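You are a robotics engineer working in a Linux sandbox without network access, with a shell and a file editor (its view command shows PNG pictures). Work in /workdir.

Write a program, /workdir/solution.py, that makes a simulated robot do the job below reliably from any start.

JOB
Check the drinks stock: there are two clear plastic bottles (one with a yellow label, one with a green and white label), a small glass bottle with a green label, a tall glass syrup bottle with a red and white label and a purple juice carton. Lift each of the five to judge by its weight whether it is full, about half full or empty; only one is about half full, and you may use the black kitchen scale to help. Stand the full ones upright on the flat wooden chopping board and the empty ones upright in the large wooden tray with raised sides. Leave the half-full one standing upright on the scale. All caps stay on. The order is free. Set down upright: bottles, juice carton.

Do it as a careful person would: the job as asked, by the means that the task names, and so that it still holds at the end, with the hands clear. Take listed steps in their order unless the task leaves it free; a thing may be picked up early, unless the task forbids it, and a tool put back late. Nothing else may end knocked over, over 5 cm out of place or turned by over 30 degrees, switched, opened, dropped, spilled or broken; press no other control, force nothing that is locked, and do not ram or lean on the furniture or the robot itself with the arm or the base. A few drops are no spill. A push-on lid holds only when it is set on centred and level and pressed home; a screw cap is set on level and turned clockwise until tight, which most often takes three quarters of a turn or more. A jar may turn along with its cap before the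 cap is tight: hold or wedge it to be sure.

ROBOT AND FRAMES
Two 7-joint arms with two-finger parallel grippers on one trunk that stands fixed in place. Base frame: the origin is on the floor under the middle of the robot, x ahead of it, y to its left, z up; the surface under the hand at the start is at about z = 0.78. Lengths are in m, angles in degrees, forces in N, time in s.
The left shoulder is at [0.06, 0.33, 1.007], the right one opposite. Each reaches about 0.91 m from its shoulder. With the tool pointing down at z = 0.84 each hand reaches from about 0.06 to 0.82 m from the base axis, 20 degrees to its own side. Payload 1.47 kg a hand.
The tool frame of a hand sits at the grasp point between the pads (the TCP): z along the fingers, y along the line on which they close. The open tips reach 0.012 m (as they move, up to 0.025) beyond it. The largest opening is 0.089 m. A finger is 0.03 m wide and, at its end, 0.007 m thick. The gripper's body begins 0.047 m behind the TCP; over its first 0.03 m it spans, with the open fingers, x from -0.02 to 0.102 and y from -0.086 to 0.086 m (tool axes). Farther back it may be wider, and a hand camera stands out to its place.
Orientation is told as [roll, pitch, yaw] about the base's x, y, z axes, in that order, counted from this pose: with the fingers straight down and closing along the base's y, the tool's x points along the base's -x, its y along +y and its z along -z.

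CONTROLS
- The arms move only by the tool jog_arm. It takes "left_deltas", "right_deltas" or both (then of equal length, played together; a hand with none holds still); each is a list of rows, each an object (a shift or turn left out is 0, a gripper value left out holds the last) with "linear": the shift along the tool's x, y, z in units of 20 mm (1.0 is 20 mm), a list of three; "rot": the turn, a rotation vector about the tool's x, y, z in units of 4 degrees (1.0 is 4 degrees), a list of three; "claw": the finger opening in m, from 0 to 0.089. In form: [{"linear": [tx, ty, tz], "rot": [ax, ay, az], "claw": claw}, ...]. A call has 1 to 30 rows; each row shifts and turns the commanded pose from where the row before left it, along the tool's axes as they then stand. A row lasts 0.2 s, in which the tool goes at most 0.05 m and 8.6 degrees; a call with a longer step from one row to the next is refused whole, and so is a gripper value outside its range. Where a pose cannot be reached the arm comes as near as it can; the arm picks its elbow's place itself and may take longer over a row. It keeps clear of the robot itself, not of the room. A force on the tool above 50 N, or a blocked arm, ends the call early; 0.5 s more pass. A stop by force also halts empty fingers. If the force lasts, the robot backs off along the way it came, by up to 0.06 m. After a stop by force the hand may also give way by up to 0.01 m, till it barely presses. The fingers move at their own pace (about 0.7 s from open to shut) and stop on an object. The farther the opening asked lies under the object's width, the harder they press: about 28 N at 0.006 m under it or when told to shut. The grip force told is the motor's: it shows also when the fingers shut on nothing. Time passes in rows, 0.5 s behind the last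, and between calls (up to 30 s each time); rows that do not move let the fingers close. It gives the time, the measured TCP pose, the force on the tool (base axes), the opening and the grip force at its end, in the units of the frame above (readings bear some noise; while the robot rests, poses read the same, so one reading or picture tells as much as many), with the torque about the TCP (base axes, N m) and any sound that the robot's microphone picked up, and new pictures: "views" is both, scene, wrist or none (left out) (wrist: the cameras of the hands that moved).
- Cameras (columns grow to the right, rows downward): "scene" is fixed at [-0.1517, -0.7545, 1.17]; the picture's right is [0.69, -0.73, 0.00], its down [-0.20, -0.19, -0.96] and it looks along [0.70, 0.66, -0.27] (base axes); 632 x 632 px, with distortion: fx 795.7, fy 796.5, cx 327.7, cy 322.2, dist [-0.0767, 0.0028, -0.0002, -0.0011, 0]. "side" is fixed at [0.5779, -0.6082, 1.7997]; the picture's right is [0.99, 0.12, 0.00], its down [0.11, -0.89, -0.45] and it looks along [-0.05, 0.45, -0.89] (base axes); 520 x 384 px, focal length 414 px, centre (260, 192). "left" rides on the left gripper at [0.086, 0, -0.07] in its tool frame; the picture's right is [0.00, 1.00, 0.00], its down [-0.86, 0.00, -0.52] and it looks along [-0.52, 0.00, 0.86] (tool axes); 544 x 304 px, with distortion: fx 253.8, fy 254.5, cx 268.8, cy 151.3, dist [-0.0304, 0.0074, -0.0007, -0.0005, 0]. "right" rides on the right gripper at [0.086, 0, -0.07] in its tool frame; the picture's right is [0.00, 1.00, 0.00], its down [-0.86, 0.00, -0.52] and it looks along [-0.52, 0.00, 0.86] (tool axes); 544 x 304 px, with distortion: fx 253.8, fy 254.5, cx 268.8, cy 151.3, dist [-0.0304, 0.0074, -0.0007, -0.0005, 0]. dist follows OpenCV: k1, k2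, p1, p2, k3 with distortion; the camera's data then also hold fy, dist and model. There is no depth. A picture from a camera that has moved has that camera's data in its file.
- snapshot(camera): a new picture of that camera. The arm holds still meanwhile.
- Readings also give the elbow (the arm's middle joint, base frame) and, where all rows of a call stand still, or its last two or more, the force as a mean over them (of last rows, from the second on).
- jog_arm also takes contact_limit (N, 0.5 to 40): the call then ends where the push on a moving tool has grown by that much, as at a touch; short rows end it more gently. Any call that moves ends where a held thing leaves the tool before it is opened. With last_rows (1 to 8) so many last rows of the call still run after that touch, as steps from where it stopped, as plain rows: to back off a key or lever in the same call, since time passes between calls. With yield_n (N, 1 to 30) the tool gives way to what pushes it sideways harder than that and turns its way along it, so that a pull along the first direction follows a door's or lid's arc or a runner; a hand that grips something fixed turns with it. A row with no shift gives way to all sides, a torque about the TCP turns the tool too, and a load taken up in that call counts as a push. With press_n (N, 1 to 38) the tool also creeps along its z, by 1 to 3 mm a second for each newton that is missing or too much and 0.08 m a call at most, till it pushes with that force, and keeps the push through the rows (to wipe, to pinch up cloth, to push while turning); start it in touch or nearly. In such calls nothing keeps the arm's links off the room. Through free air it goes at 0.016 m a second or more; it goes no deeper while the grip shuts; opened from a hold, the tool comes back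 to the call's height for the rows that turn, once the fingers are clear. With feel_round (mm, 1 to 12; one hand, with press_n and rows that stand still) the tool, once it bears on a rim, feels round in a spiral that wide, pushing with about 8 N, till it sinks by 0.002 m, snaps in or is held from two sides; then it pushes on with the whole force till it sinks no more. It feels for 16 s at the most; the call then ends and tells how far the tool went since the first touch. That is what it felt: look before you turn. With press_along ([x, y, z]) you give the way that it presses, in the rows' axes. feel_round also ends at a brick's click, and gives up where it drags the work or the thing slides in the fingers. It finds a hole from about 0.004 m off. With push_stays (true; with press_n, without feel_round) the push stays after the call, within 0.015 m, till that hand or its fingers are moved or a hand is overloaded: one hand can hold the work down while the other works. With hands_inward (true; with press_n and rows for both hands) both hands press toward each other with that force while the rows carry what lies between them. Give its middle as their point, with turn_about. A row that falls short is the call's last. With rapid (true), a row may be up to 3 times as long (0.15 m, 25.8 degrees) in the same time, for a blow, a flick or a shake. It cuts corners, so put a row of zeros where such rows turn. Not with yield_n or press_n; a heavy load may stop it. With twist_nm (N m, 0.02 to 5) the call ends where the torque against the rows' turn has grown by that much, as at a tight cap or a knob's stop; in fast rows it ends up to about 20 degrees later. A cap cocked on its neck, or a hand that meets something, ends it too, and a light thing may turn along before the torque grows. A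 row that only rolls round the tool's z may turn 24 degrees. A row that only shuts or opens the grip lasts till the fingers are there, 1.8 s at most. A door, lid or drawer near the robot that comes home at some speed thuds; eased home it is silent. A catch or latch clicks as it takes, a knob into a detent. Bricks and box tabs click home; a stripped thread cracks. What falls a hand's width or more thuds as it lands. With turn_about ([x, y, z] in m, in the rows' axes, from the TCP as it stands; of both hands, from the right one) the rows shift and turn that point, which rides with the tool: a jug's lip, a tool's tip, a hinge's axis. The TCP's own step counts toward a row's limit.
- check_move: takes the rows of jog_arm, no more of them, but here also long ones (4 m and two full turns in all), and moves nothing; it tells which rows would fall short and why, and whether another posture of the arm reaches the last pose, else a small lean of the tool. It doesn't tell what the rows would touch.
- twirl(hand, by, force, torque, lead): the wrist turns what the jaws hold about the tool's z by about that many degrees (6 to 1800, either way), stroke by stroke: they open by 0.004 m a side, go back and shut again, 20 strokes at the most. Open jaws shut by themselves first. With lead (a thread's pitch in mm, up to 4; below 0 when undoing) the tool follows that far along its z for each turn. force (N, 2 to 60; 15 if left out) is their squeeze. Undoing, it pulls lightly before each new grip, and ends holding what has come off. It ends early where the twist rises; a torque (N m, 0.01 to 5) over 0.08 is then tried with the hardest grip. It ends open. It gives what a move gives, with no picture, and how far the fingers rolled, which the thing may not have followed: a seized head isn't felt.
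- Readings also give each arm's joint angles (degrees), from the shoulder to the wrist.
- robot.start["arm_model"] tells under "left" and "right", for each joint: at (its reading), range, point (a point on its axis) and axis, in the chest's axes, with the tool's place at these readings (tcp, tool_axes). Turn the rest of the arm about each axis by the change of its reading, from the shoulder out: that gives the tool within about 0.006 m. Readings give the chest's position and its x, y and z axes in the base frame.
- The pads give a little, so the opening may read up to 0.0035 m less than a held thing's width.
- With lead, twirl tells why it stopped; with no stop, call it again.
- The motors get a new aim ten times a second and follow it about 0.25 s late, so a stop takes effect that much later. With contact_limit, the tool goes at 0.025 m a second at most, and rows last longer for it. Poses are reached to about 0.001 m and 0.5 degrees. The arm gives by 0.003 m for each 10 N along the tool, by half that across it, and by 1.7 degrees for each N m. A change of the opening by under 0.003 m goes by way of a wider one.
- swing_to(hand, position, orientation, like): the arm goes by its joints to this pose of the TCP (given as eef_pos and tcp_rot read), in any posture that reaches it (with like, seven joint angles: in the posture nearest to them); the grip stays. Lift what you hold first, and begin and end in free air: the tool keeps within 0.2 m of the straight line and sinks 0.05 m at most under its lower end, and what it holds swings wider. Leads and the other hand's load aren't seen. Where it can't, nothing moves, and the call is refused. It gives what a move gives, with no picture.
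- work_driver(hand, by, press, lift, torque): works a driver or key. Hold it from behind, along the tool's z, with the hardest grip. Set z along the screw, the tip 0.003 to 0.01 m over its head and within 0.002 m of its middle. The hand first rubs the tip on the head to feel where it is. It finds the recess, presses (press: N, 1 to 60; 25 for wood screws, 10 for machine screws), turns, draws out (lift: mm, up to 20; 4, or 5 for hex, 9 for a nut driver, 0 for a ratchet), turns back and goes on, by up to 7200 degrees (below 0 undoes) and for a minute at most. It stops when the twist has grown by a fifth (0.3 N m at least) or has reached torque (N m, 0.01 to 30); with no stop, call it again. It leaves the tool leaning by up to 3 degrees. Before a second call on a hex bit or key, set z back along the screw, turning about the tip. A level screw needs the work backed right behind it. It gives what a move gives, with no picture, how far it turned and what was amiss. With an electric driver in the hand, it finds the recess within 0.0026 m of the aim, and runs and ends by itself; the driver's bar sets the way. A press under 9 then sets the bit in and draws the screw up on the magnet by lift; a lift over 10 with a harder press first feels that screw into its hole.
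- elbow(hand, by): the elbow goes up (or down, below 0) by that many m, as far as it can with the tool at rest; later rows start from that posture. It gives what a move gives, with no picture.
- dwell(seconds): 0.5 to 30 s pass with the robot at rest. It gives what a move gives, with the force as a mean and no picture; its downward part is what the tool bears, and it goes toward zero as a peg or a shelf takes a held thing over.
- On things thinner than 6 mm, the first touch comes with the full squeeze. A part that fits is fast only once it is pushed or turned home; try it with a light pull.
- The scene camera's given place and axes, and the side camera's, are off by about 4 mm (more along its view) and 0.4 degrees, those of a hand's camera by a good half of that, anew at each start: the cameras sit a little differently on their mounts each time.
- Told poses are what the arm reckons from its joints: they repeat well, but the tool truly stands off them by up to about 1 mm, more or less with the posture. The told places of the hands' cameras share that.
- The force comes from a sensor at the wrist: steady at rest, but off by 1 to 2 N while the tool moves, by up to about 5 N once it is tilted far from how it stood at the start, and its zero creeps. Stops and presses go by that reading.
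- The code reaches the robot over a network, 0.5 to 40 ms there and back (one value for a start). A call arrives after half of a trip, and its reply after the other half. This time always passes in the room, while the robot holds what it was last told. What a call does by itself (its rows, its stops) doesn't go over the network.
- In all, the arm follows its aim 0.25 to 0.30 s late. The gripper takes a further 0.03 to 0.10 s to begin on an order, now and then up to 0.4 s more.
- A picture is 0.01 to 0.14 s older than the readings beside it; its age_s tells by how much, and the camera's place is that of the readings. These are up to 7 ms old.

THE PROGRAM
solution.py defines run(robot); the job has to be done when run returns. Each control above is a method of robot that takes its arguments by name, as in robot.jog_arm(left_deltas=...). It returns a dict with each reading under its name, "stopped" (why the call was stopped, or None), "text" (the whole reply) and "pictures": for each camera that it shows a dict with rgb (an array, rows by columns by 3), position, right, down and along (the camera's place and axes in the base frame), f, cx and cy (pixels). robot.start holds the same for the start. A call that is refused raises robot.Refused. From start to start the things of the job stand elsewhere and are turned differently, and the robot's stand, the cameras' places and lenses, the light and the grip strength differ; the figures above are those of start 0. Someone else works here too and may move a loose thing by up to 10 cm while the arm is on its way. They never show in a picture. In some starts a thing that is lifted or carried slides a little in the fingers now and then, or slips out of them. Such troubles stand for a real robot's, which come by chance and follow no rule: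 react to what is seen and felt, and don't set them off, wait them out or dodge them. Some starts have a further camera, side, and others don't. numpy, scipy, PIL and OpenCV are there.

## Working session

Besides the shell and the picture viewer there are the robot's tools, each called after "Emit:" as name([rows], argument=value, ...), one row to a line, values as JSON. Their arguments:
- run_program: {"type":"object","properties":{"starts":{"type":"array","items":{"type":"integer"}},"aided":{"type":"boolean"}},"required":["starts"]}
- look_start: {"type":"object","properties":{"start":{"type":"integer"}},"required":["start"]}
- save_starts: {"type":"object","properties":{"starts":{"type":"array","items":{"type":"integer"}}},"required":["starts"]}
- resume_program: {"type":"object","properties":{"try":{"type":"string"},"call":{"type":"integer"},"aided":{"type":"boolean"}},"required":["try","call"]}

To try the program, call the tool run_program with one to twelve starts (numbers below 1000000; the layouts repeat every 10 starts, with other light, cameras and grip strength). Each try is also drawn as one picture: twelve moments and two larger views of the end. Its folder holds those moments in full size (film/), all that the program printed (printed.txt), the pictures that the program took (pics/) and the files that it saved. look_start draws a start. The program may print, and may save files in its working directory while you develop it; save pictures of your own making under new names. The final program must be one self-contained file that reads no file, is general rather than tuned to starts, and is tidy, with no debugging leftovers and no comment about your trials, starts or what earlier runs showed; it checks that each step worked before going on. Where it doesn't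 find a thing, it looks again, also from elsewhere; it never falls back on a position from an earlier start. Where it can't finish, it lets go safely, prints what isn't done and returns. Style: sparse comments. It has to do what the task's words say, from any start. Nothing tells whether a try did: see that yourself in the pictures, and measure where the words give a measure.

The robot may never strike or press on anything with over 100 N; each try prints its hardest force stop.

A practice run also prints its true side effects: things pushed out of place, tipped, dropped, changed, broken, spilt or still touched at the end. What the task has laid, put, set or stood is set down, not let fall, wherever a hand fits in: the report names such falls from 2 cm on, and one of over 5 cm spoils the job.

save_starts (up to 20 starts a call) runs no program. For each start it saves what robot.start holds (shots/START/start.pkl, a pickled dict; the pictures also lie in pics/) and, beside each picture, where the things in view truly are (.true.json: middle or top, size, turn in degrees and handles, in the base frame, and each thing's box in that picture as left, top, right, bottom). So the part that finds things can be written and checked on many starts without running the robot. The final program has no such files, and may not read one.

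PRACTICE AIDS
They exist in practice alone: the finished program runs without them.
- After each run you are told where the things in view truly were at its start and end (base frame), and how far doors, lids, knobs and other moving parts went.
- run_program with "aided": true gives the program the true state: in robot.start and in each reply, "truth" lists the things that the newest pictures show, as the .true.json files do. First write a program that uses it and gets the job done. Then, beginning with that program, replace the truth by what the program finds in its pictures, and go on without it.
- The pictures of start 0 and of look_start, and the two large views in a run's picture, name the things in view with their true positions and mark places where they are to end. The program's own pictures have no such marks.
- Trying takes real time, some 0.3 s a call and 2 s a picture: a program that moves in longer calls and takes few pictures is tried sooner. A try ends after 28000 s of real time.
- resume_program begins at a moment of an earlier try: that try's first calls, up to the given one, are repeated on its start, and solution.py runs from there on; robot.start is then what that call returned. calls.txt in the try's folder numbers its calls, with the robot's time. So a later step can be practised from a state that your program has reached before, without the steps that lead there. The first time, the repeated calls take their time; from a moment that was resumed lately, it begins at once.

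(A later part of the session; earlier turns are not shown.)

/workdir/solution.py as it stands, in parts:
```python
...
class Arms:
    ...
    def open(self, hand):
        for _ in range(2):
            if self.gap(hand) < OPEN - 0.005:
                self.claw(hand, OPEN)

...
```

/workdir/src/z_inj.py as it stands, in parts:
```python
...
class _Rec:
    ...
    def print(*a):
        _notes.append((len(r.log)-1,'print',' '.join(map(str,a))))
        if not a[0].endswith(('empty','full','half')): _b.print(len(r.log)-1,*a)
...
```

Emit:
run_program(starts=[60,61,62,63,64,65,66,67,68,69,70,71])

```text
start 60: the program ran to its end; ended at 206 s after 139 calls; force stops 0; side effects: none; picture: runs/015_start60/film.png
truly, at the start (base frame, m): soda water bottle middle [0.401, -0.114, 0.886], turned 114.0 degrees; tray top [0.545, -0.33, 0.789], turned 0.0 degrees; lemonade bottle middle [0.55, -0.11, 0.896], turned -90.0 degrees; amber soda bottle middle [0.61, 0.0, 0.862], turned -90.0 degrees; board top [0.404, 0.301, 0.796], turned 3.0 degrees; juice carton middle [0.648, -0.095, 0.896], turned 41.0 degrees; grenadine bottle middle [0.821, -0.098, 0.929], turned 98.0 degrees; kitchen scale pan top [0.438, 0.03, 0.798], turned -90.0 degrees; lid middle [0.401, -0.114, 0.99], turned 114.0 degrees; lid middle [0.55, -0.11, 1.008], turned -90.0 degrees; lid middle [0.648, -0.095, 1.011], turned 41.0 degrees; kitchen scale tare button middle [0.334, -0.025, 0.799], slid to -0.0 (shut 0.0, open 0.002); kitchen scale middle [0.42, 0.03, 0.789], turned -90.0 degrees; wooden tray middle [0.545, -0.33, 0.811], turned 0.0 degrees; wooden board middle [0.404, 0.301, 0.788], turned 3.0 degrees
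truly, at the end (base frame, m): soda water bottle middle [0.623, -0.369, 0.895], turned 78.0 degrees; tray top [0.545, -0.33, 0.789], turned 0.0 degrees; lemonade bottle middle [0.473, -0.29, 0.905], turned -108.0 degrees; amber soda bottle middle [0.336, 0.273, 0.878], turned -55.0 degrees; board top [0.404, 0.301, 0.796], turned 3.0 degrees; juice carton middle [0.474, 0.298, 0.912], turned 57.0 degrees; grenadine bottle middle [0.443, 0.032, 0.947], turned 124.0 degrees; kitchen scale pan top [0.438, 0.03, 0.798], turned -90.0 degrees; lid middle [0.474, 0.298, 1.027], turned 57.0 degrees; lid middle [0.473, -0.29, 1.017], turned -108.0 degrees; lid middle [0.623, -0.369, 0.999], turned 78.0 degrees
truly, parts that move: kitchen scale tare button slides from 0 (shut) to 2 (open) mm: -0 at the start, -0 to -0 on the way, -0 at the end; right table drawer slides from 0 (shut) to 320 (open) mm: 0 at the start, 0 to 0 on the way, 0 at the end
plastic bottle with the yellow label: 50 g, empty
plastic bottle with the green label: 63 g, empty
juice carton: 323 g, full
small glass bottle: 349 g, full
syrup bottle: 1097 g, half
All five drinks stand where they belong.

start 61: the program ran to its end; ended at 210 s after 133 calls; force stops 0; side effects: none; picture: runs/015_start61/film.png
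truly, at the start (base frame, m): soda water bottle middle [0.484, -0.112, 0.886], turned 56.0 degrees; tray top [0.595, -0.33, 0.789], turned 0.0 degrees; lemonade bottle middle [0.6, -0.11, 0.896], turned -90.0 degrees; amber soda bottle middle [0.684, -0.014, 0.862], turned 84.0 degrees; board top [0.476, 0.309, 0.796], turned 95.0 degrees; juice carton middle [0.842, -0.002, 0.896], turned 98.0 degrees; grenadine bottle middle [0.851, -0.106, 0.929], turned -75.0 degrees; kitchen scale pan top [0.488, 0.03, 0.798], turned -90.0 degrees; lid middle [0.484, -0.112, 0.99], turned 56.0 degrees; lid middle [0.6, -0.11, 1.008], turned -90.0 degrees; kitchen scale tare button middle [0.384, -0.025, 0.799], slid to -0.0 (shut 0.0, open 0.002); kitchen scale middle [0.47, 0.03, 0.789], turned -90.0 degrees; wooden board middle [0.476, 0.309, 0.788], turned 95.0 degrees; wooden tray middle [0.595, -0.33, 0.811], turned 0.0 degrees
truly, at the end (base frame, m): soda water bottle middle [0.524, -0.29, 0.895], turned 48.0 degrees; tray top [0.595, -0.33, 0.789], turned 0.0 degrees; lemonade bottle middle [0.674, -0.289, 0.905], turned -108.0 degrees; amber soda bottle middle [0.486, 0.24, 0.878], turned 110.0 degrees; board top [0.476, 0.309, 0.796], turned 95.0 degrees; juice carton middle [0.471, 0.373, 0.912], turned 149.0 degrees; grenadine bottle middle [0.493, 0.033, 0.947], turned -51.0 degrees; kitchen scale pan top [0.488, 0.03, 0.798], turned -90.0 degrees; lid middle [0.471, 0.373, 1.027], turned 149.0 degrees; lid middle [0.524, -0.29, 0.999], turned 48.0 degrees
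truly, parts that move: kitchen scale tare button slides from 0 (shut) to 2 (open) mm: -0 at the start, -0 to -0 on the way, -0 at the end; right table drawer slides from 0 (shut) to 320 (open) mm: 0 at the start, 0 to 0 on the way, 0 at the end
plastic bottle with the green label: 42 g, empty
plastic bottle with the yellow label: 67 g, empty
small glass bottle: 362 g, full
juice carton: 314 g, full
syrup bottle: 1089 g, half
All five drinks stand where they belong.

start 62: the program ran to its end; ended at 218 s after 143 calls; force stops 0; side effects: none; picture: runs/015_start62/film.png
truly, at the start (base frame, m): soda water bottle middle [0.42, -0.06, 0.886], turned -90.0 degrees; tray top [0.528, -0.303, 0.789], turned -177.0 degrees; lemonade bottle middle [0.585, -0.055, 0.896], turned 175.0 degrees; amber soda bottle middle [0.566, 0.212, 0.862], turned 75.0 degrees; board top [0.471, 0.398, 0.796], turned -1.0 degrees; juice carton middle [0.735, -0.039, 0.896], turned 63.0 degrees; grenadine bottle middle [0.841, 0.035, 0.929], turned -22.0 degrees; kitchen scale pan top [0.488, 0.08, 0.798], turned -90.0 degrees; lid middle [0.42, -0.06, 0.99], turned -90.0 degrees; lid middle [0.585, -0.055, 1.008], turned 175.0 degrees; kitchen scale tare button middle [0.384, 0.025, 0.799], slid to -0.0 (shut 0.0, open 0.002); kitchen scale middle [0.47, 0.08, 0.789], turned -90.0 degrees; lid middle [0.735, -0.039, 1.011], turned 63.0 degrees; wooden tray middle [0.528, -0.303, 0.811], turned -177.0 degrees; wooden board middle [0.471, 0.398, 0.788], turned -1.0 degrees
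truly, at the end (base frame, m): soda water bottle middle [0.45, -0.264, 0.895], turned -100.0 degrees; tray top [0.528, -0.303, 0.789], turned -177.0 degrees; lemonade bottle middle [0.598, -0.255, 0.905], turned 156.0 degrees; amber soda bottle middle [0.539, 0.401, 0.878], turned 94.0 degrees; board top [0.471, 0.398, 0.796], turned -1.0 degrees; juice carton middle [0.407, 0.4, 0.912], turned 131.0 degrees; grenadine bottle middle [0.489, 0.079, 0.947], turned -33.0 degrees; kitchen scale pan top [0.488, 0.08, 0.798], turned -90.0 degrees; lid middle [0.407, 0.4, 1.027], turned 131.0 degrees; lid middle [0.45, -0.264, 0.999], turned -100.0 degrees
truly, parts that move: kitchen scale tare button slides from 0 (shut) to 2 (open) mm: -0 at the start, -0 to -0 on the way, -0 at the end; right table drawer slides from 0 (shut) to 320 (open) mm: 0 at the start, 0 to 0 on the way, 0 at the end
plastic bottle with the green label: 42 g, empty
small glass bottle: 370 g, full
plastic bottle with the yellow label: 28 g, empty
juice carton: 330 g, full
syrup bottle: 1094 g, half
All five drinks stand where they belong.

start 63: the program ran to its end; ended at 210 s after 139 calls; force stops 0; side effects: none; picture: runs/015_start63/film.png
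truly, at the start (base frame, m): soda water bottle middle [0.47, -0.119, 0.886], turned -92.0 degrees; tray top [0.576, -0.365, 0.789], turned 7.0 degrees; lemonade bottle middle [0.6, -0.11, 0.896], turned -90.0 degrees; amber soda bottle middle [0.687, -0.009, 0.862], turned 98.0 degrees; board top [0.459, 0.297, 0.796], turned 103.0 degrees; juice carton middle [0.692, -0.115, 0.896], turned -14.0 degrees; grenadine bottle middle [0.842, -0.046, 0.929], turned 69.0 degrees; kitchen scale pan top [0.488, 0.03, 0.798], turned -90.0 degrees; lid middle [0.47, -0.119, 0.99], turned -92.0 degrees; lid middle [0.6, -0.11, 1.008], turned -90.0 degrees; lid middle [0.692, -0.115, 1.011], turned -14.0 degrees; wooden tray middle [0.576, -0.365, 0.811], turned 7.0 degrees; kitchen scale tare button middle [0.384, -0.025, 0.799], slid to -0.0 (shut 0.0, open 0.002); kitchen scale middle [0.47, 0.03, 0.789], turned -90.0 degrees; wooden board middle [0.459, 0.297, 0.788], turned 103.0 degrees
truly, at the end (base frame, m): soda water bottle middle [0.501, -0.334, 0.895], turned -120.0 degrees; tray top [0.576, -0.365, 0.789], turned 7.0 degrees; lemonade bottle middle [0.65, -0.318, 0.905], turned -81.0 degrees; amber soda bottle middle [0.394, 0.365, 0.878], turned 105.0 degrees; board top [0.459, 0.297, 0.796], turned 103.0 degrees; juice carton middle [0.475, 0.233, 0.912], turned 53.0 degrees; grenadine bottle middle [0.49, 0.037, 0.947], turned 86.0 degrees; kitchen scale pan top [0.488, 0.03, 0.798], turned -90.0 degrees; lid middle [0.501, -0.334, 0.999], turned -120.0 degrees; lid middle [0.475, 0.233, 1.027], turned 53.0 degrees
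truly, parts that move: kitchen scale tare button slides from 0 (shut) to 2 (open) mm: -0 at the start, -0 to -0 on the way, -0 at the end; right table drawer slides from 0 (shut) to 320 (open) mm: 0 at the start, 0 to 0 on the way, 0 at the end; left table drawer slides from 0 (shut) to 320 (open) mm: 0 at the start, 0 to 0 on the way, 0 at the end
plastic bottle with the green label: 39 g, empty
plastic bottle with the yellow label: 80 g, empty
juice carton: 316 g, full
small glass bottle: 382 g, full
syrup bottle: 1120 g, half
All five drinks stand where they belong.

start 64: the program ran to its end; ended at 197 s after 130 calls; force stops 0; side effects: none; picture: runs/015_start64/film.png
truly, at the start (base frame, m): soda water bottle middle [0.443, -0.175, 0.886], turned -9.0 degrees; tray top [0.553, -0.387, 0.789], turned 0.0 degrees; lemonade bottle middle [0.54, -0.161, 0.896], turned 68.0 degrees; amber soda bottle middle [0.738, -0.05, 0.862], turned 113.0 degrees; board top [0.456, 0.255, 0.796], turned -80.0 degrees; juice carton middle [0.756, -0.16, 0.896], turned -33.0 degrees; grenadine bottle middle [0.863, -0.116, 0.929], turned 169.0 degrees; kitchen scale pan top [0.488, -0.02, 0.798], turned -90.0 degrees; lid middle [0.443, -0.175, 0.99], turned -9.0 degrees; lid middle [0.54, -0.161, 1.008], turned 68.0 degrees; kitchen scale middle [0.47, -0.02, 0.789], turned -90.0 degrees; kitchen scale tare button middle [0.384, -0.075, 0.799], slid to -0.0 (shut 0.0, open 0.002); wooden board middle [0.456, 0.255, 0.788], turned -80.0 degrees; wooden tray middle [0.553, -0.387, 0.811], turned 0.0 degrees; lid middle [0.756, -0.16, 1.011], turned -33.0 degrees
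truly, at the end (base frame, m): soda water bottle middle [0.486, -0.345, 0.895], turned -34.0 degrees; tray top [0.553, -0.387, 0.789], turned 0.0 degrees; lemonade bottle middle [0.635, -0.345, 0.905], turned 47.0 degrees; amber soda bottle middle [0.473, 0.186, 0.878], turned 142.0 degrees; board top [0.456, 0.255, 0.796], turned -80.0 degrees; juice carton middle [0.45, 0.316, 0.912], turned -32.0 degrees; grenadine bottle middle [0.492, -0.015, 0.947], turned -170.0 degrees; kitchen scale pan top [0.488, -0.02, 0.798], turned -90.0 degrees; lid middle [0.45, 0.316, 1.027], turned -32.0 degrees; lid middle [0.486, -0.345, 0.999], turned -34.0 degrees; ribbed glass middle [0.45, 0.97, 1.388], turned -90.0 degrees; lid middle [0.635, -0.345, 1.017], turned 47.0 degrees
truly, parts that move: kitchen scale tare button slides from 0 (shut) to 2 (open) mm: -0 at the start, -0 to -0 on the way, -0 at the end
plastic bottle with the green label: 43 g, empty
plastic bottle with the yellow label: 50 g, empty
juice carton: 343 g, full
small glass bottle: 357 g, full
syrup bottle: 1080 g, half
All five drinks stand where they belong.

start 65: the program ran to its end; ended at 223 s after 136 calls; force stops 0; side effects: none; picture: runs/015_start65/film.png
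truly, at the start (base frame, m): soda water bottle middle [0.392, -0.112, 0.886], turned -43.0 degrees; tray top [0.545, -0.33, 0.789], turned 0.0 degrees; lemonade bottle middle [0.505, -0.115, 0.896], turned 73.0 degrees; amber soda bottle middle [0.678, -0.008, 0.862], turned -61.0 degrees; board top [0.428, 0.343, 0.796], turned 77.0 degrees; juice carton middle [0.701, -0.108, 0.896], turned -2.0 degrees; grenadine bottle middle [0.774, -0.006, 0.929], turned 72.0 degrees; kitchen scale pan top [0.438, 0.03, 0.798], turned -90.0 degrees; lid middle [0.392, -0.112, 0.99], turned -43.0 degrees; lid middle [0.505, -0.115, 1.008], turned 73.0 degrees; kitchen scale middle [0.42, 0.03, 0.789], turned -90.0 degrees; kitchen scale tare button middle [0.334, -0.025, 0.799], slid to -0.0 (shut 0.0, open 0.002); lid middle [0.701, -0.108, 1.011], turned -2.0 degrees; wooden board middle [0.428, 0.343, 0.788], turned 77.0 degrees; lid middle [0.774, -0.006, 1.071], turned 72.0 degrees; right table drawer middle [0.507, -0.01, 0.679], slid to 0.0 (shut 0.0, open 0.32)
truly, at the end (base frame, m): soda water bottle middle [0.621, -0.373, 0.895], turned -65.0 degrees; tray top [0.545, -0.33, 0.789], turned 0.0 degrees; lemonade bottle middle [0.47, -0.294, 0.905], turned 61.0 degrees; amber soda bottle middle [0.474, 0.402, 0.878], turned -82.0 degrees; board top [0.428, 0.343, 0.796], turned 77.0 degrees; juice carton middle [0.413, 0.278, 0.912], turned 59.0 degrees; grenadine bottle middle [0.44, 0.029, 0.947], turned 60.0 degrees; kitchen scale pan top [0.438, 0.03, 0.798], turned -90.0 degrees; lid middle [0.413, 0.278, 1.027], turned 59.0 degrees; lid middle [0.47, -0.294, 1.017], turned 61.0 degrees; lid middle [0.621, -0.373, 0.999], turned -65.0 degrees
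truly, parts that move: kitchen scale tare button slides from 0 (shut) to 2 (open) mm: -0 at the start, -0 to -0 on the way, -0 at the end; right table drawer slides from 0 (shut) to 320 (open) mm: 0 at the start, 0 to 0 on the way, 0 at the end; left table drawer slides from 0 (shut) to 320 (open) mm: 0 at the start, 0 to 0 on the way, 0 at the end
plastic bottle with the yellow label: 42 g, empty
plastic bottle with the green label: 55 g, empty
juice carton: 326 g, full
small glass bottle: 349 g, full
syrup bottle: 1105 g, half
All five drinks stand where they belong.

start 66: the program ran to its end; ended at 223 s after 135 calls; force stops 0; side effects: none; picture: runs/015_start66/film.png
truly, at the start (base frame, m): soda water bottle middle [0.424, -0.068, 0.886], turned -126.0 degrees; tray top [0.545, -0.28, 0.789], turned 0.0 degrees; lemonade bottle middle [0.595, -0.048, 0.896], turned -45.0 degrees; amber soda bottle middle [0.701, 0.043, 0.862], turned -122.0 degrees; board top [0.42, 0.33, 0.796], turned -90.0 degrees; juice carton middle [0.69, -0.05, 0.896], turned -90.0 degrees; grenadine bottle middle [0.804, -0.052, 0.929], turned -31.0 degrees; kitchen scale pan top [0.438, 0.08, 0.798], turned -90.0 degrees; lid middle [0.424, -0.068, 0.99], turned -126.0 degrees; lid middle [0.595, -0.048, 1.008], turned -45.0 degrees; kitchen scale middle [0.42, 0.08, 0.789], turned -90.0 degrees; kitchen scale tare button middle [0.334, 0.025, 0.799], slid to -0.0 (shut 0.0, open 0.002); lid middle [0.69, -0.05, 1.011], turned -90.0 degrees; wooden board middle [0.42, 0.33, 0.788], turned -90.0 degrees; wooden tray middle [0.545, -0.28, 0.811], turned 0.0 degrees
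truly, at the end (base frame, m): soda water bottle middle [0.469, -0.246, 0.895], turned -133.0 degrees; tray top [0.545, -0.28, 0.789], turned 0.0 degrees; lemonade bottle middle [0.618, -0.242, 0.905], turned -34.0 degrees; amber soda bottle middle [0.471, 0.407, 0.878], turned -72.0 degrees; board top [0.42, 0.33, 0.796], turned -90.0 degrees; juice carton middle [0.419, 0.264, 0.912], turned -32.0 degrees; grenadine bottle middle [0.435, 0.082, 0.947], turned 1.0 degrees; kitchen scale pan top [0.438, 0.08, 0.798], turned -90.0 degrees; lid middle [0.419, 0.264, 1.027], turned -32.0 degrees; lid middle [0.469, -0.246, 0.999], turned -133.0 degrees
truly, parts that move: kitchen scale tare button slides from 0 (shut) to 2 (open) mm: -0 at the start, -0 to -0 on the way, -0 at the end; left table drawer slides from 0 (shut) to 320 (open) mm: 0 at the start, 0 to 0 on the way, 0 at the end
plastic bottle with the green label: -7 g, empty
plastic bottle with the yellow label: 40 g, empty
juice carton: 323 g, full
small glass bottle: 403 g, full
syrup bottle: 1116 g, half
All five drinks stand where they belong.

start 67: the program ran to its end; ended at 231 s after 156 calls; force stops 0; side effects: none; picture: runs/015_start67/film.png
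truly, at the start (base frame, m): soda water bottle middle [0.347, -0.131, 0.886], turned 0.0 degrees; tray top [0.545, -0.33, 0.789], turned 0.0 degrees; lemonade bottle middle [0.534, -0.117, 0.896], turned 178.0 degrees; amber soda bottle middle [0.588, -0.012, 0.862], turned 30.0 degrees; board top [0.406, 0.32, 0.796], turned -80.0 degrees; juice carton middle [0.679, -0.025, 0.896], turned -173.0 degrees; grenadine bottle middle [0.811, -0.095, 0.929], turned 124.0 degrees; kitchen scale pan top [0.438, 0.03, 0.798], turned -90.0 degrees; lid middle [0.347, -0.131, 0.99], turned 0.0 degrees; lid middle [0.534, -0.117, 1.008], turned 178.0 degrees; lid middle [0.679, -0.025, 1.011], turned -173.0 degrees; kitchen scale tare button middle [0.334, -0.025, 0.799], slid to -0.0 (shut 0.0, open 0.002); wooden tray middle [0.545, -0.33, 0.811], turned 0.0 degrees; kitchen scale middle [0.42, 0.03, 0.789], turned -90.0 degrees; lid middle [0.811, -0.095, 1.071], turned 124.0 degrees; wooden board middle [0.406, 0.32, 0.788], turned -80.0 degrees
truly, at the end (base frame, m): soda water bottle middle [0.627, -0.373, 0.895], turned -40.0 degrees; tray top [0.545, -0.33, 0.789], turned 0.0 degrees; lemonade bottle middle [0.476, -0.295, 0.905], turned 158.0 degrees; amber soda bottle middle [0.397, 0.383, 0.878], turned 93.0 degrees; board top [0.406, 0.32, 0.796], turned -80.0 degrees; juice carton middle [0.418, 0.253, 0.912], turned -121.0 degrees; grenadine bottle middle [0.441, 0.033, 0.947], turned 149.0 degrees; kitchen scale pan top [0.438, 0.03, 0.798], turned -90.0 degrees; lid middle [0.476, -0.295, 1.017], turned 158.0 degrees; lid middle [0.418, 0.253, 1.027], turned -121.0 degrees; lid middle [0.627, -0.373, 0.999], turned -40.0 degrees
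truly, parts that move: kitchen scale tare button slides from 0 (shut) to 2 (open) mm: -0 at the start, -0 to -0 on the way, -0 at the end
plastic bottle with the yellow label: 22 g, empty
juice carton: 309 g, full
plastic bottle with the green label: 50 g, empty
small glass bottle: 352 g, full
juice carton: 313 g, full
syrup bottle: 1117 g, half
All five drinks stand where they belong.

start 68: the program ran to its end; ended at 199 s after 130 calls; force stops 0; side effects: none; picture: runs/015_start68/film.png
truly, at the start (base frame, m): soda water bottle middle [0.429, -0.106, 0.886], turned 87.0 degrees; tray top [0.568, -0.374, 0.789], turned 177.0 degrees; lemonade bottle middle [0.558, -0.113, 0.896], turned -118.0 degrees; amber soda bottle middle [0.703, 0.0, 0.862], turned 169.0 degrees; board top [0.42, 0.28, 0.796], turned -90.0 degrees; juice carton middle [0.652, -0.125, 0.896], turned 88.0 degrees; grenadine bottle middle [0.773, -0.15, 0.929], turned 98.0 degrees; kitchen scale pan top [0.438, 0.03, 0.798], turned -90.0 degrees; lid middle [0.429, -0.106, 0.99], turned 87.0 degrees; lid middle [0.558, -0.113, 1.008], turned -118.0 degrees; lid middle [0.652, -0.125, 1.011], turned 88.0 degrees; wooden tray middle [0.568, -0.374, 0.811], turned 177.0 degrees; kitchen scale tare button middle [0.334, -0.025, 0.799], slid to -0.0 (shut 0.0, open 0.002); kitchen scale middle [0.42, 0.03, 0.789], turned -90.0 degrees; wooden board middle [0.42, 0.28, 0.788], turned -90.0 degrees; lid middle [0.773, -0.15, 1.071], turned 98.0 degrees
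truly, at the end (base frame, m): soda water bottle middle [0.494, -0.333, 0.895], turned 55.0 degrees; tray top [0.568, -0.374, 0.789], turned 177.0 degrees; lemonade bottle middle [0.644, -0.34, 0.905], turned -112.0 degrees; amber soda bottle middle [0.426, 0.212, 0.878], turned -162.0 degrees; board top [0.42, 0.28, 0.796], turned -90.0 degrees; juice carton middle [0.426, 0.347, 0.912], turned 151.0 degrees; grenadine bottle middle [0.439, 0.03, 0.947], turned 125.0 degrees; kitchen scale pan top [0.438, 0.03, 0.798], turned -90.0 degrees; lid middle [0.426, 0.347, 1.027], turned 151.0 degrees; lid middle [0.494, -0.333, 0.999], turned 55.0 degrees
truly, parts that move: kitchen scale tare button slides from 0 (shut) to 2 (open) mm: -0 at the start, -0 to -0 on the way, -0 at the end; right table drawer slides from 0 (shut) to 320 (open) mm: 0 at the start, 0 to 0 on the way, 0 at the end
plastic bottle with the green label: 37 g, empty
plastic bottle with the yellow label: 60 g, empty
juice carton: 317 g, full
small glass bottle: 379 g, full
syrup bottle: 1069 g, half
All five drinks stand where they belong.

start 69: the program ran to its end; ended at 224 s after 143 calls; force stops 0; side effects: none; picture: runs/015_start69/film.png
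truly, at the start (base frame, m): soda water bottle middle [0.282, -0.169, 0.886], turned -78.0 degrees; tray top [0.495, -0.38, 0.789], turned 0.0 degrees; lemonade bottle middle [0.54, -0.161, 0.896], turned 75.0 degrees; amber soda bottle middle [0.626, -0.051, 0.862], turned 145.0 degrees; board top [0.374, 0.289, 0.796], turned -81.0 degrees; juice carton middle [0.716, -0.176, 0.896], turned 93.0 degrees; grenadine bottle middle [0.762, -0.066, 0.929], turned -112.0 degrees; kitchen scale pan top [0.388, -0.02, 0.798], turned -90.0 degrees; lid middle [0.282, -0.169, 0.99], turned -78.0 degrees; lid middle [0.54, -0.161, 1.008], turned 75.0 degrees; lid middle [0.716, -0.176, 1.011], turned 93.0 degrees; wooden tray middle [0.495, -0.38, 0.811], turned 0.0 degrees; kitchen scale tare button middle [0.284, -0.075, 0.799], slid to -0.0 (shut 0.0, open 0.002); kitchen scale middle [0.37, -0.02, 0.789], turned -90.0 degrees; lid middle [0.762, -0.066, 1.071], turned -112.0 degrees; wooden board middle [0.374, 0.289, 0.788], turned -81.0 degrees
truly, at the end (base frame, m): soda water bottle middle [0.415, -0.332, 0.895], turned -74.0 degrees; tray top [0.495, -0.38, 0.789], turned 0.0 degrees; lemonade bottle middle [0.571, -0.336, 0.905], turned 54.0 degrees; amber soda bottle middle [0.366, 0.353, 0.878], turned -176.0 degrees; board top [0.374, 0.289, 0.796], turned -81.0 degrees; juice carton middle [0.386, 0.225, 0.912], turned 150.0 degrees; grenadine bottle middle [0.391, -0.013, 0.947], turned -90.0 degrees; kitchen scale pan top [0.388, -0.02, 0.798], turned -90.0 degrees; lid middle [0.415, -0.332, 0.999], turned -74.0 degrees; lid middle [0.571, -0.336, 1.017], turned 54.0 degrees; lid middle [0.386, 0.225, 1.027], turned 150.0 degrees
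truly, parts that move: kitchen scale tare button slides from 0 (shut) to 2 (open) mm: -0 at the start, -0 to -0 on the way, -0 at the end; right table drawer slides from 0 (shut) to 320 (open) mm: 0 at the start, 0 to 0 on the way, 0 at the end; left table drawer slides from 0 (shut) to 320 (open) mm: 0 at the start, 0 to 0 on the way, 0 at the end
plastic bottle with the yellow label: 17 g, empty
small glass bottle: 359 g, full
plastic bottle with the green label: 24 g, empty
juice carton: 308 g, full
syrup bottle: 1092 g, half
All five drinks stand where they belong.

start 70: the program ran to its end; ended at 207 s after 141 calls; force stops 0; side effects: none; picture: runs/015_start70/film.png
truly, at the start (base frame, m): soda water bottle middle [0.401, -0.114, 0.886], turned 114.0 degrees; tray top [0.545, -0.33, 0.789], turned 0.0 degrees; lemonade bottle middle [0.55, -0.11, 0.896], turned -90.0 degrees; amber soda bottle middle [0.61, 0.0, 0.862], turned -90.0 degrees; board top [0.404, 0.301, 0.796], turned 3.0 degrees; juice carton middle [0.648, -0.095, 0.896], turned 41.0 degrees; grenadine bottle middle [0.821, -0.098, 0.929], turned 98.0 degrees; kitchen scale pan top [0.438, 0.03, 0.798], turned -90.0 degrees; lid middle [0.401, -0.114, 0.99], turned 114.0 degrees; lid middle [0.55, -0.11, 1.008], turned -90.0 degrees; kitchen scale middle [0.42, 0.03, 0.789], turned -90.0 degrees; lid middle [0.648, -0.095, 1.011], turned 41.0 degrees; kitchen scale tare button middle [0.334, -0.025, 0.799], slid to -0.0 (shut 0.0, open 0.002); wooden board middle [0.404, 0.301, 0.788], turned 3.0 degrees; wooden tray middle [0.545, -0.33, 0.811], turned 0.0 degrees
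truly, at the end (base frame, m): soda water bottle middle [0.623, -0.371, 0.895], turned 78.0 degrees; tray top [0.545, -0.33, 0.789], turned 0.0 degrees; lemonade bottle middle [0.475, -0.289, 0.905], turned -108.0 degrees; amber soda bottle middle [0.34, 0.28, 0.878], turned -55.0 degrees; board top [0.404, 0.301, 0.796], turned 3.0 degrees; juice carton middle [0.472, 0.305, 0.912], turned 57.0 degrees; grenadine bottle middle [0.434, 0.043, 0.947], turned 126.0 degrees; kitchen scale pan top [0.438, 0.03, 0.798], turned -90.0 degrees; lid middle [0.472, 0.305, 1.027], turned 57.0 degrees; lid middle [0.475, -0.289, 1.017], turned -108.0 degrees; lid middle [0.623, -0.371, 0.999], turned 78.0 degrees
truly, parts that move: kitchen scale tare button slides from 0 (shut) to 2 (open) mm: -0 at the start, -0 to -0 on the way, -0 at the end; right table drawer slides from 0 (shut) to 320 (open) mm: 0 at the start, 0 to 0 on the way, 0 at the end
plastic bottle with the yellow label: 64 g, empty
plastic bottle with the green label: 69 g, empty
juice carton: 330 g, full
small glass bottle: 361 g, full
syrup bottle: 1084 g, half
All five drinks stand where they belong.

start 71: the program ran to its end; ended at 212 s after 134 calls; force stops 0; side effects: none; picture: runs/015_start71/film.png
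truly, at the start (base frame, m): soda water bottle middle [0.484, -0.112, 0.886], turned 56.0 degrees; tray top [0.595, -0.33, 0.789], turned 0.0 degrees; lemonade bottle middle [0.6, -0.11, 0.896], turned -90.0 degrees; amber soda bottle middle [0.684, -0.014, 0.862], turned 84.0 degrees; board top [0.476, 0.309, 0.796], turned 95.0 degrees; juice carton middle [0.842, -0.002, 0.896], turned 98.0 degrees; grenadine bottle middle [0.851, -0.106, 0.929], turned -75.0 degrees; kitchen scale pan top [0.488, 0.03, 0.798], turned -90.0 degrees; lid middle [0.484, -0.112, 0.99], turned 56.0 degrees; lid middle [0.6, -0.11, 1.008], turned -90.0 degrees; kitchen scale middle [0.47, 0.03, 0.789], turned -90.0 degrees; kitchen scale tare button middle [0.384, -0.025, 0.799], slid to -0.0 (shut 0.0, open 0.002); wooden board middle [0.476, 0.309, 0.788], turned 95.0 degrees; wooden tray middle [0.595, -0.33, 0.811], turned 0.0 degrees
truly, at the end (base frame, m): soda water bottle middle [0.524, -0.287, 0.895], turned 49.0 degrees; tray top [0.595, -0.33, 0.789], turned 0.0 degrees; lemonade bottle middle [0.677, -0.29, 0.905], turned -108.0 degrees; amber soda bottle middle [0.486, 0.244, 0.878], turned 115.0 degrees; board top [0.476, 0.309, 0.796], turned 95.0 degrees; juice carton middle [0.474, 0.376, 0.912], turned 150.0 degrees; grenadine bottle middle [0.489, 0.036, 0.947], turned -53.0 degrees; kitchen scale pan top [0.488, 0.03, 0.798], turned -90.0 degrees; lid middle [0.474, 0.376, 1.027], turned 150.0 degrees; lid middle [0.524, -0.287, 0.999], turned 49.0 degrees
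truly, parts that move: kitchen scale tare button slides from 0 (shut) to 2 (open) mm: -0 at the start, -0 to -0 on the way, -0 at the end; right table drawer slides from 0 (shut) to 320 (open) mm: 0 at the start, 0 to 0 on the way, 0 at the end
plastic bottle with the green label: 2 g, empty
plastic bottle with the yellow label: 31 g, empty
small glass bottle: 346 g, full
juice carton: 318 g, full
syrup bottle: 1120 g, half
All five drinks stand where they belong.
```

View /workdir/runs/015_start66/film.png

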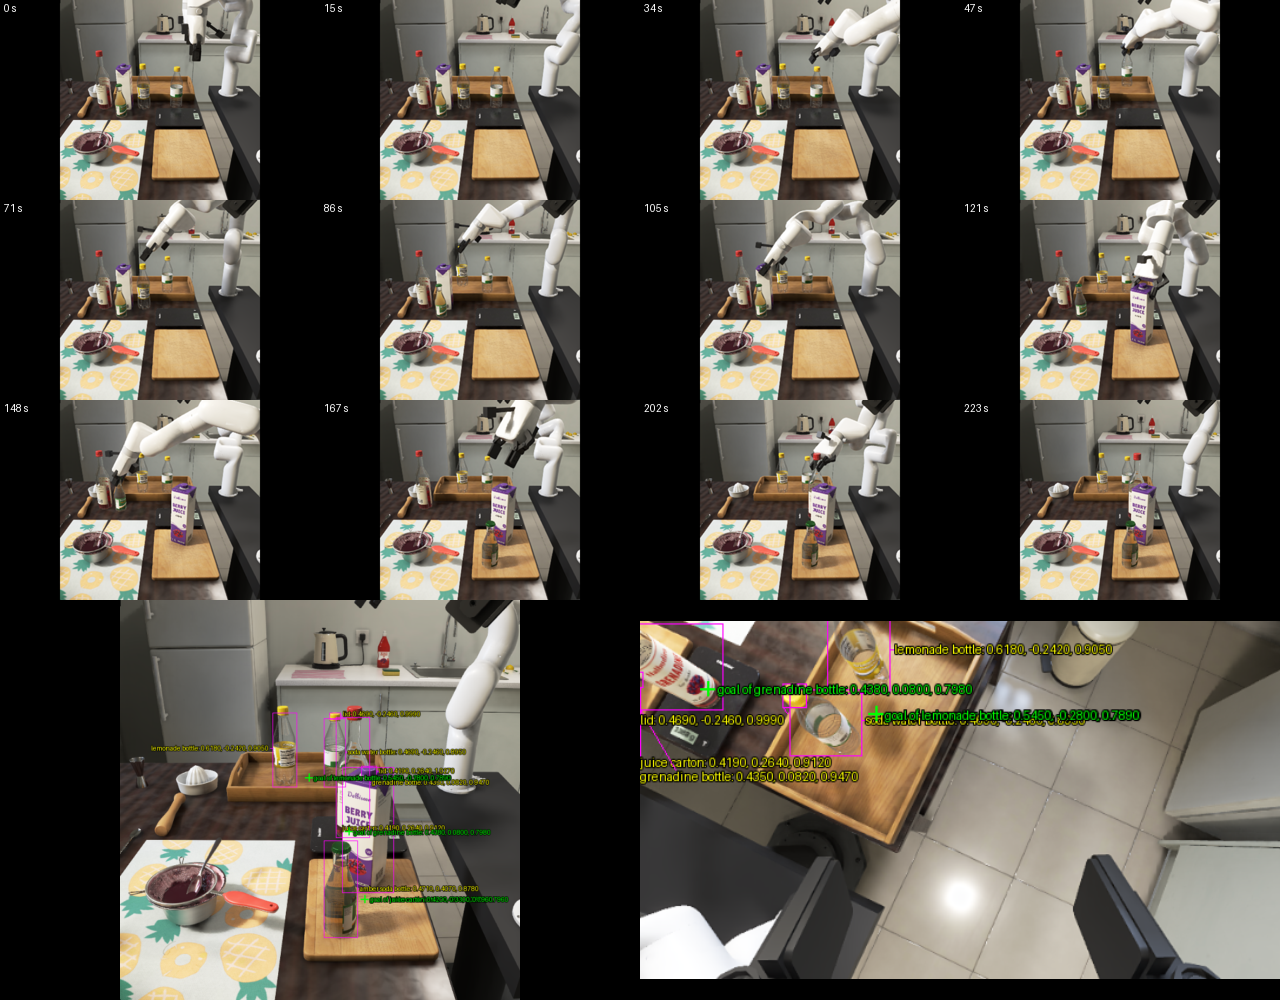

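View /workdir/runs/015_start67/film.png

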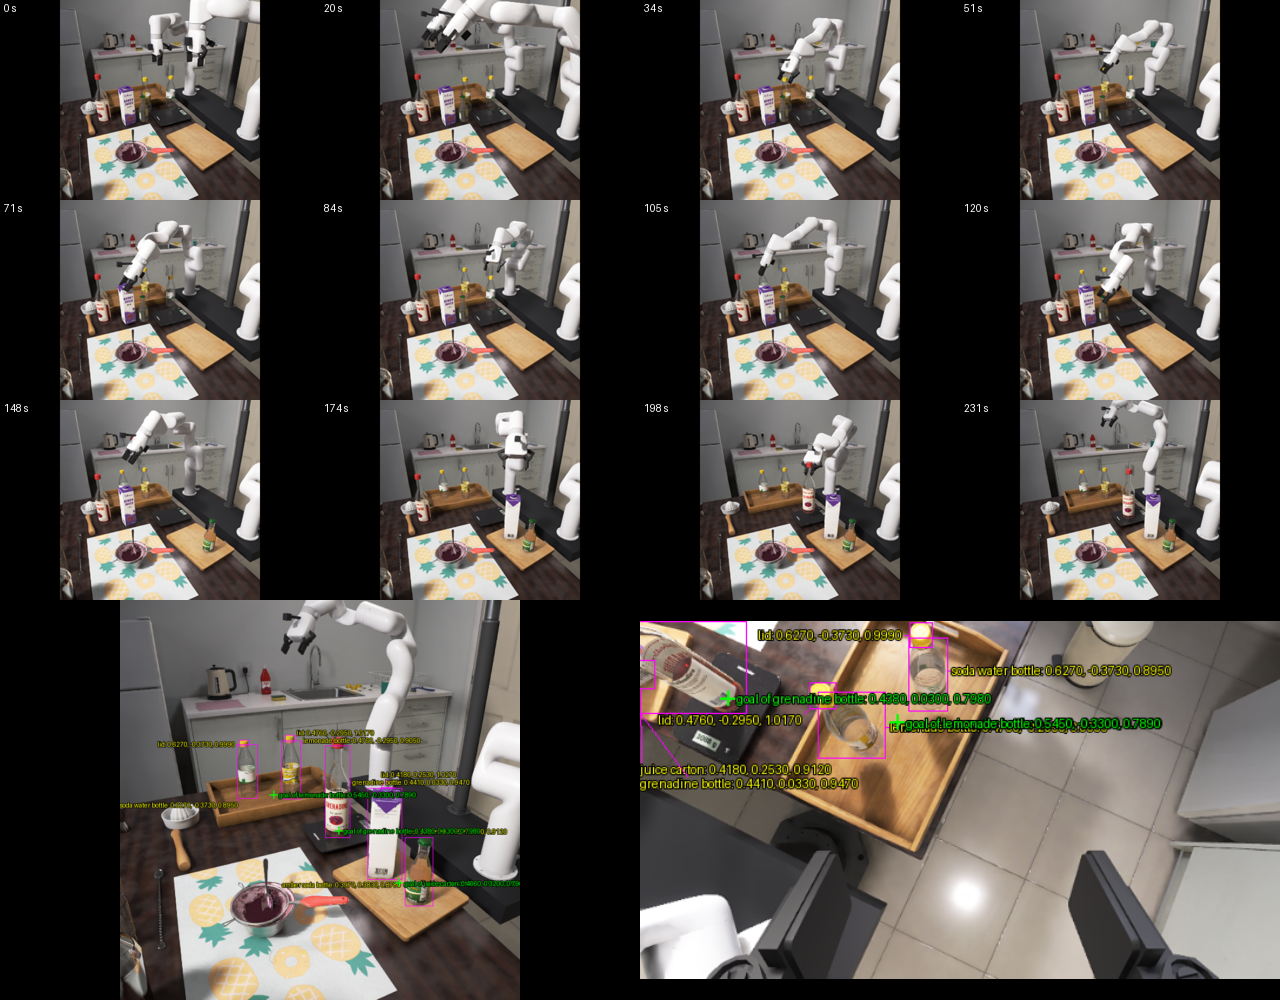

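```bash
cd /workdir && ls runs/015_start67 runs/015_start67/film && cat runs/015_start67/calls.txt | cut -c1-220 | sed -n 30,60p; ls runs/015_start67/pics | head -80; cat > /tmp/margin.py <<'EOF'
import numpy as np
# start: board(x,y,yaw), tray(x,y,yaw), pan(x,y), soda, lemonade, amber, carton(x,y,yaw), grenadine
R={
60:((.404,.301,3),(.545,-.33,0),(.438,.03),(.623,-.369),(.473,-.29),(.336,.273),(.474,.298,57),(.443,.032)),
61:((.476,.309,95),(.595,-.33,0),(.488,.03),(.524,-.29),(.674,-.289),(.486,.24),(.471,.373,149),(.493,.033)),
62:((.471,.398,-1),(.528,-.303,-177),(.488,.08),(.45,-.264),(.598,-.255),(.539,.401),(.407,.4,131),(.489,.079)),
63:((.459,.297,103),(.576,-.365,7),(.488,.03),(.501,-.334),(.65,-.318),(.394,.365),(.475,.233,53),(.49,.037)),
64:((.456,.255,-80),(.553,-.387,0),(.488,-.02),(.486,-.345),(.635,-.345),(.473,.186),(.45,.316,-32),(.492,-.015)),
65:((.428,.343,77),(.545,-.33,0),(.438,.03),(.621,-.373),(.47,-.294),(.474,.402),(.413,.278,59),(.44,.029)),
66:((.42,.33,-90),(.545,-.28,0),(.438,.08),(.469,-.246),(.618,-.242),(.471,.407),(.419,.264,-32),(.435,.082)),
67:((.406,.32,-80),(.545,-.33,0),(.438,.03),(.627,-.373),(.476,-.295),(.397,.383),(.418,.253,-121),(.441,.033)),
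68:((.42,.28,-90),(.568,-.374,177),(.438,.03),(.494,-.333),(.644,-.34),(.426,.212),(.426,.347,151),(.439,.03)),
69:((.374,.289,-81),(.495,-.38,0),(.388,-.02),(.415,-.332),(.571,-.336),(.366,.353),(.386,.225,150),(.391,-.013)),
70:((.404,.301,3),(.545,-.33,0),(.438,.03),(.623,-.371),(.475,-.289),(.34,.28),(.472,.305,57),(.434,.043)),
71:((.476,.309,95),(.595,-.33,0),(.488,.03),(.524,-.287),(.677,-.29),(.486,.244),(.474,.376,150),(.489,.036))}
def T(a):
    c,s=np.cos(np.radians(a)),np.sin(np.radians(a));return np.array([[c,-s],[s,c]])
def m(pl,half,pts,r):
    uv=(np.atleast_2d(pts)-pl[:2])@T(pl[2]);return 1000*((np.array(half)-np.abs(uv)).min()-r)
for k,(b,t,p,so,le,am,ca,gr) in R.items():
    cor=np.array(ca[:2])+np.array([[1,1],[1,-1],[-1,1],[-1,-1]])*.0345@T(ca[2]).T
    print(k,"edge margins mm: soda %.0f lemonade %.0f amber %.0f carton %.0f | syrup off pan centre %.0f"%(m(t,(.216,.141),so,.032),m(t,(.216,.141),le,.033),m(b,(.14,.11),am,.027),m(b,(.14,.11),cor,0),1000*np.hypot(gr[0]-p[0],gr[1]-p[1])))
EOF
python /tmp/margin.py
```

```text
runs/015_start67:
calls.txt
film
film.png
pics
printed.txt
solution.py

runs/015_start67/film:
00_0s.png
01_20s.png
02_34s.png
03_51s.png
04_71s.png
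05_84s.png
06_105s.png
07_120s.png
08_148s.png
09_174s.png
10_198s.png
11_231s.png
30 45.7 s snapshot
31 45.7 s snapshot
32 50.2 s jog_arm
33 51.4 s jog_arm
34 52.7 s jog_arm
35 55.2 s jog_arm
36 55.2 s snapshot
37 59.1 s jog_arm
38 59.2 s snapshot
39 61.2 s jog_arm
40 61.2 s snapshot
41 63.6 s jog_arm
42 63.7 s snapshot
43 65.7 s dwell
44 67.1 s jog_arm
45 67.1 s snapshot
46 68.8 s jog_arm
47 70.9 s dwell
48 70.9 s snapshot
49 72.9 s jog_arm
50 74.0 s jog_arm
51 75.2 s jog_arm
52 77.7 s jog_arm
53 81.7 s jog_arm
54 81.7 s snapshot
55 84.1 s jog_arm
56 84.2 s snapshot
57 86.2 s jog_arm
58 86.2 s snapshot
59 88.2 s dwell
60 89.8 s jog_arm
000_left.json
000_left.png
000_right.json
000_right.png
000_scene.json
000_scene.png
000_side.json
000_side.png
009_left.json
009_left.png
010_right.json
010_right.png
012_left.json
012_left.png
013_right.json
013_right.png
016_left.json
016_left.png
017_right.json
017_right.png
021_right.json
021_right.png
023_right.json
023_right.png
026_right.json
026_right.png
029_right.json
029_right.png
033_right.json
033_right.png
037_right.json
037_right.png
038_left.json
038_left.png
044_right.json
044_right.png
047_right.json
047_right.png
049_right.json
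049_right.png
051_right.json
051_right.png
055_right.json
055_right.png
059_right.json
059_right.png
066_right.json
066_right.png
069_right.json
069_right.png
071_right.json
071_right.png
075_right.json
075_right.png
078_right.json
078_right.png
082_right.json
082_right.png
083_left.json
083_left.png
089_right.json
089_right.png
092_right.json
092_right.png
094_right.json
094_right.png
096_right.json
096_right.png
100_right.json
100_right.png
103_right.json
103_right.png
107_right.json
107_right.png
108_left.json
108_left.png
114_right.json
114_right.png
117_right.json
117_right.png
60 edge margins mm: soda 70 lemonade 68 amber 44 carton 22 | syrup off pan centre 5
61 edge margins mm: soda 69 lemonade 67 amber 43 carton 28 | syrup off pan centre 6
62 edge margins mm: soda 66 lemonade 64 amber 45 carton 27 | syrup off pan centre 1
63 edge margins mm: soda 69 lemonade 70 amber 32 carton 25 | syrup off pan centre 7
64 edge margins mm: soda 67 lemonade 66 amber 42 carton 30 | syrup off pan centre 6
65 edge margins mm: soda 66 lemonade 72 amber 45 carton 30 | syrup off pan centre 2
66 edge margins mm: soda 75 lemonade 70 amber 32 carton 26 | syrup off pan centre 4
67 edge margins mm: soda 66 lemonade 73 amber 49 carton 23 | syrup off pan centre 4
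68 edge margins mm: soda 72 lemonade 70 amber 45 carton 26 | syrup off pan centre 1
69 edge margins mm: soda 61 lemonade 64 amber 49 carton 26 | syrup off pan centre 8
70 edge margins mm: soda 68 lemonade 67 amber 48 carton 24 | syrup off pan centre 14
71 edge margins mm: soda 66 lemonade 68 amber 47 carton 25 | syrup off pan centre 6
```

```bash
cd /workdir && python - <<'EOF'
from PIL import Image
import glob
fs=['047','049','051','055']
ims=[Image.open(f'runs/015_start67/pics/{f}_right.png').convert('RGB') for f in fs]
W,H=ims[0].size
o=Image.new('RGB',(2*W,2*H))
for i,im in enumerate(ims):o.paste(im,((i%2)*W,(i//2)*H))
o.save('/tmp/c67.png')
EOF
cmp solution.py runs/015_start67/solution.py && echo same
```

```text
same
```

View /tmp/c67.png

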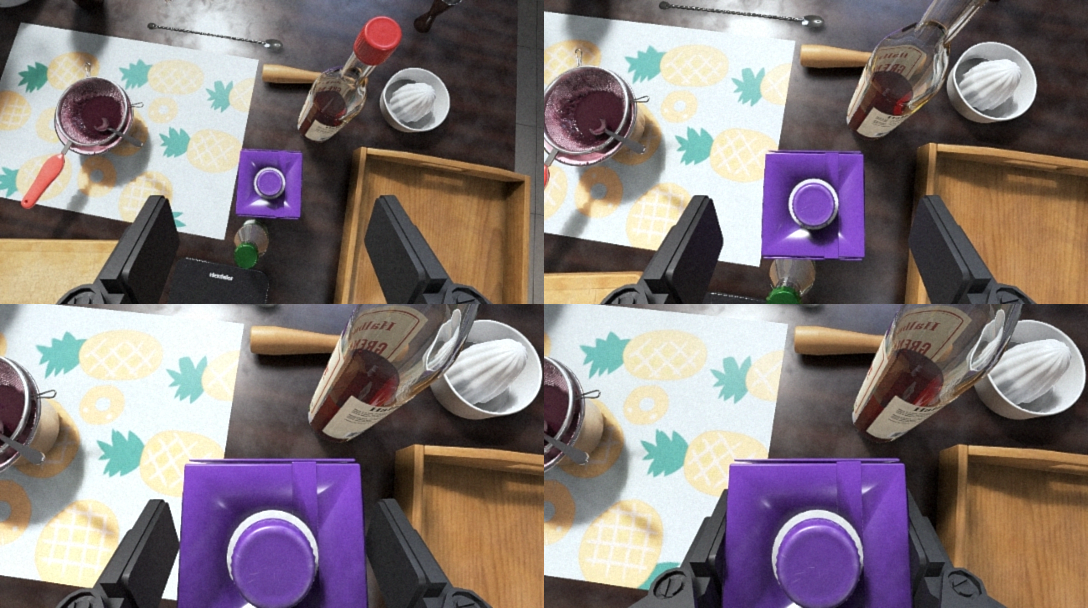

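```bash
cd /workdir && python - <<'EOF'
from PIL import Image
import numpy as np, cv2
fs=['055','059']
ims=[Image.open(f'runs/015_start67/pics/{f}_right.png').convert('RGB') for f in fs]
W,H=ims[0].size
o=Image.new('RGB',(2*W,H))
for i,im in enumerate(ims):
    o.paste(im,(i*W,0))
    hsv=cv2.cvtColor(np.array(im),cv2.COLOR_RGB2HSV)
    m=(hsv[...,0]>122)&(hsv[...,0]<145)&(hsv[...,1]>100)&(hsv[...,2]>50)
    m[:,:150]=False
    ys=np.flatnonzero(m.sum(1)>60); print(fs[i],'top row',ys[0],'width',m[ys[0]+20].sum())
o.save('/tmp/c67b.png')
EOF
```

```text
055 top row 154 width 177
059 top row 161 width 148
```

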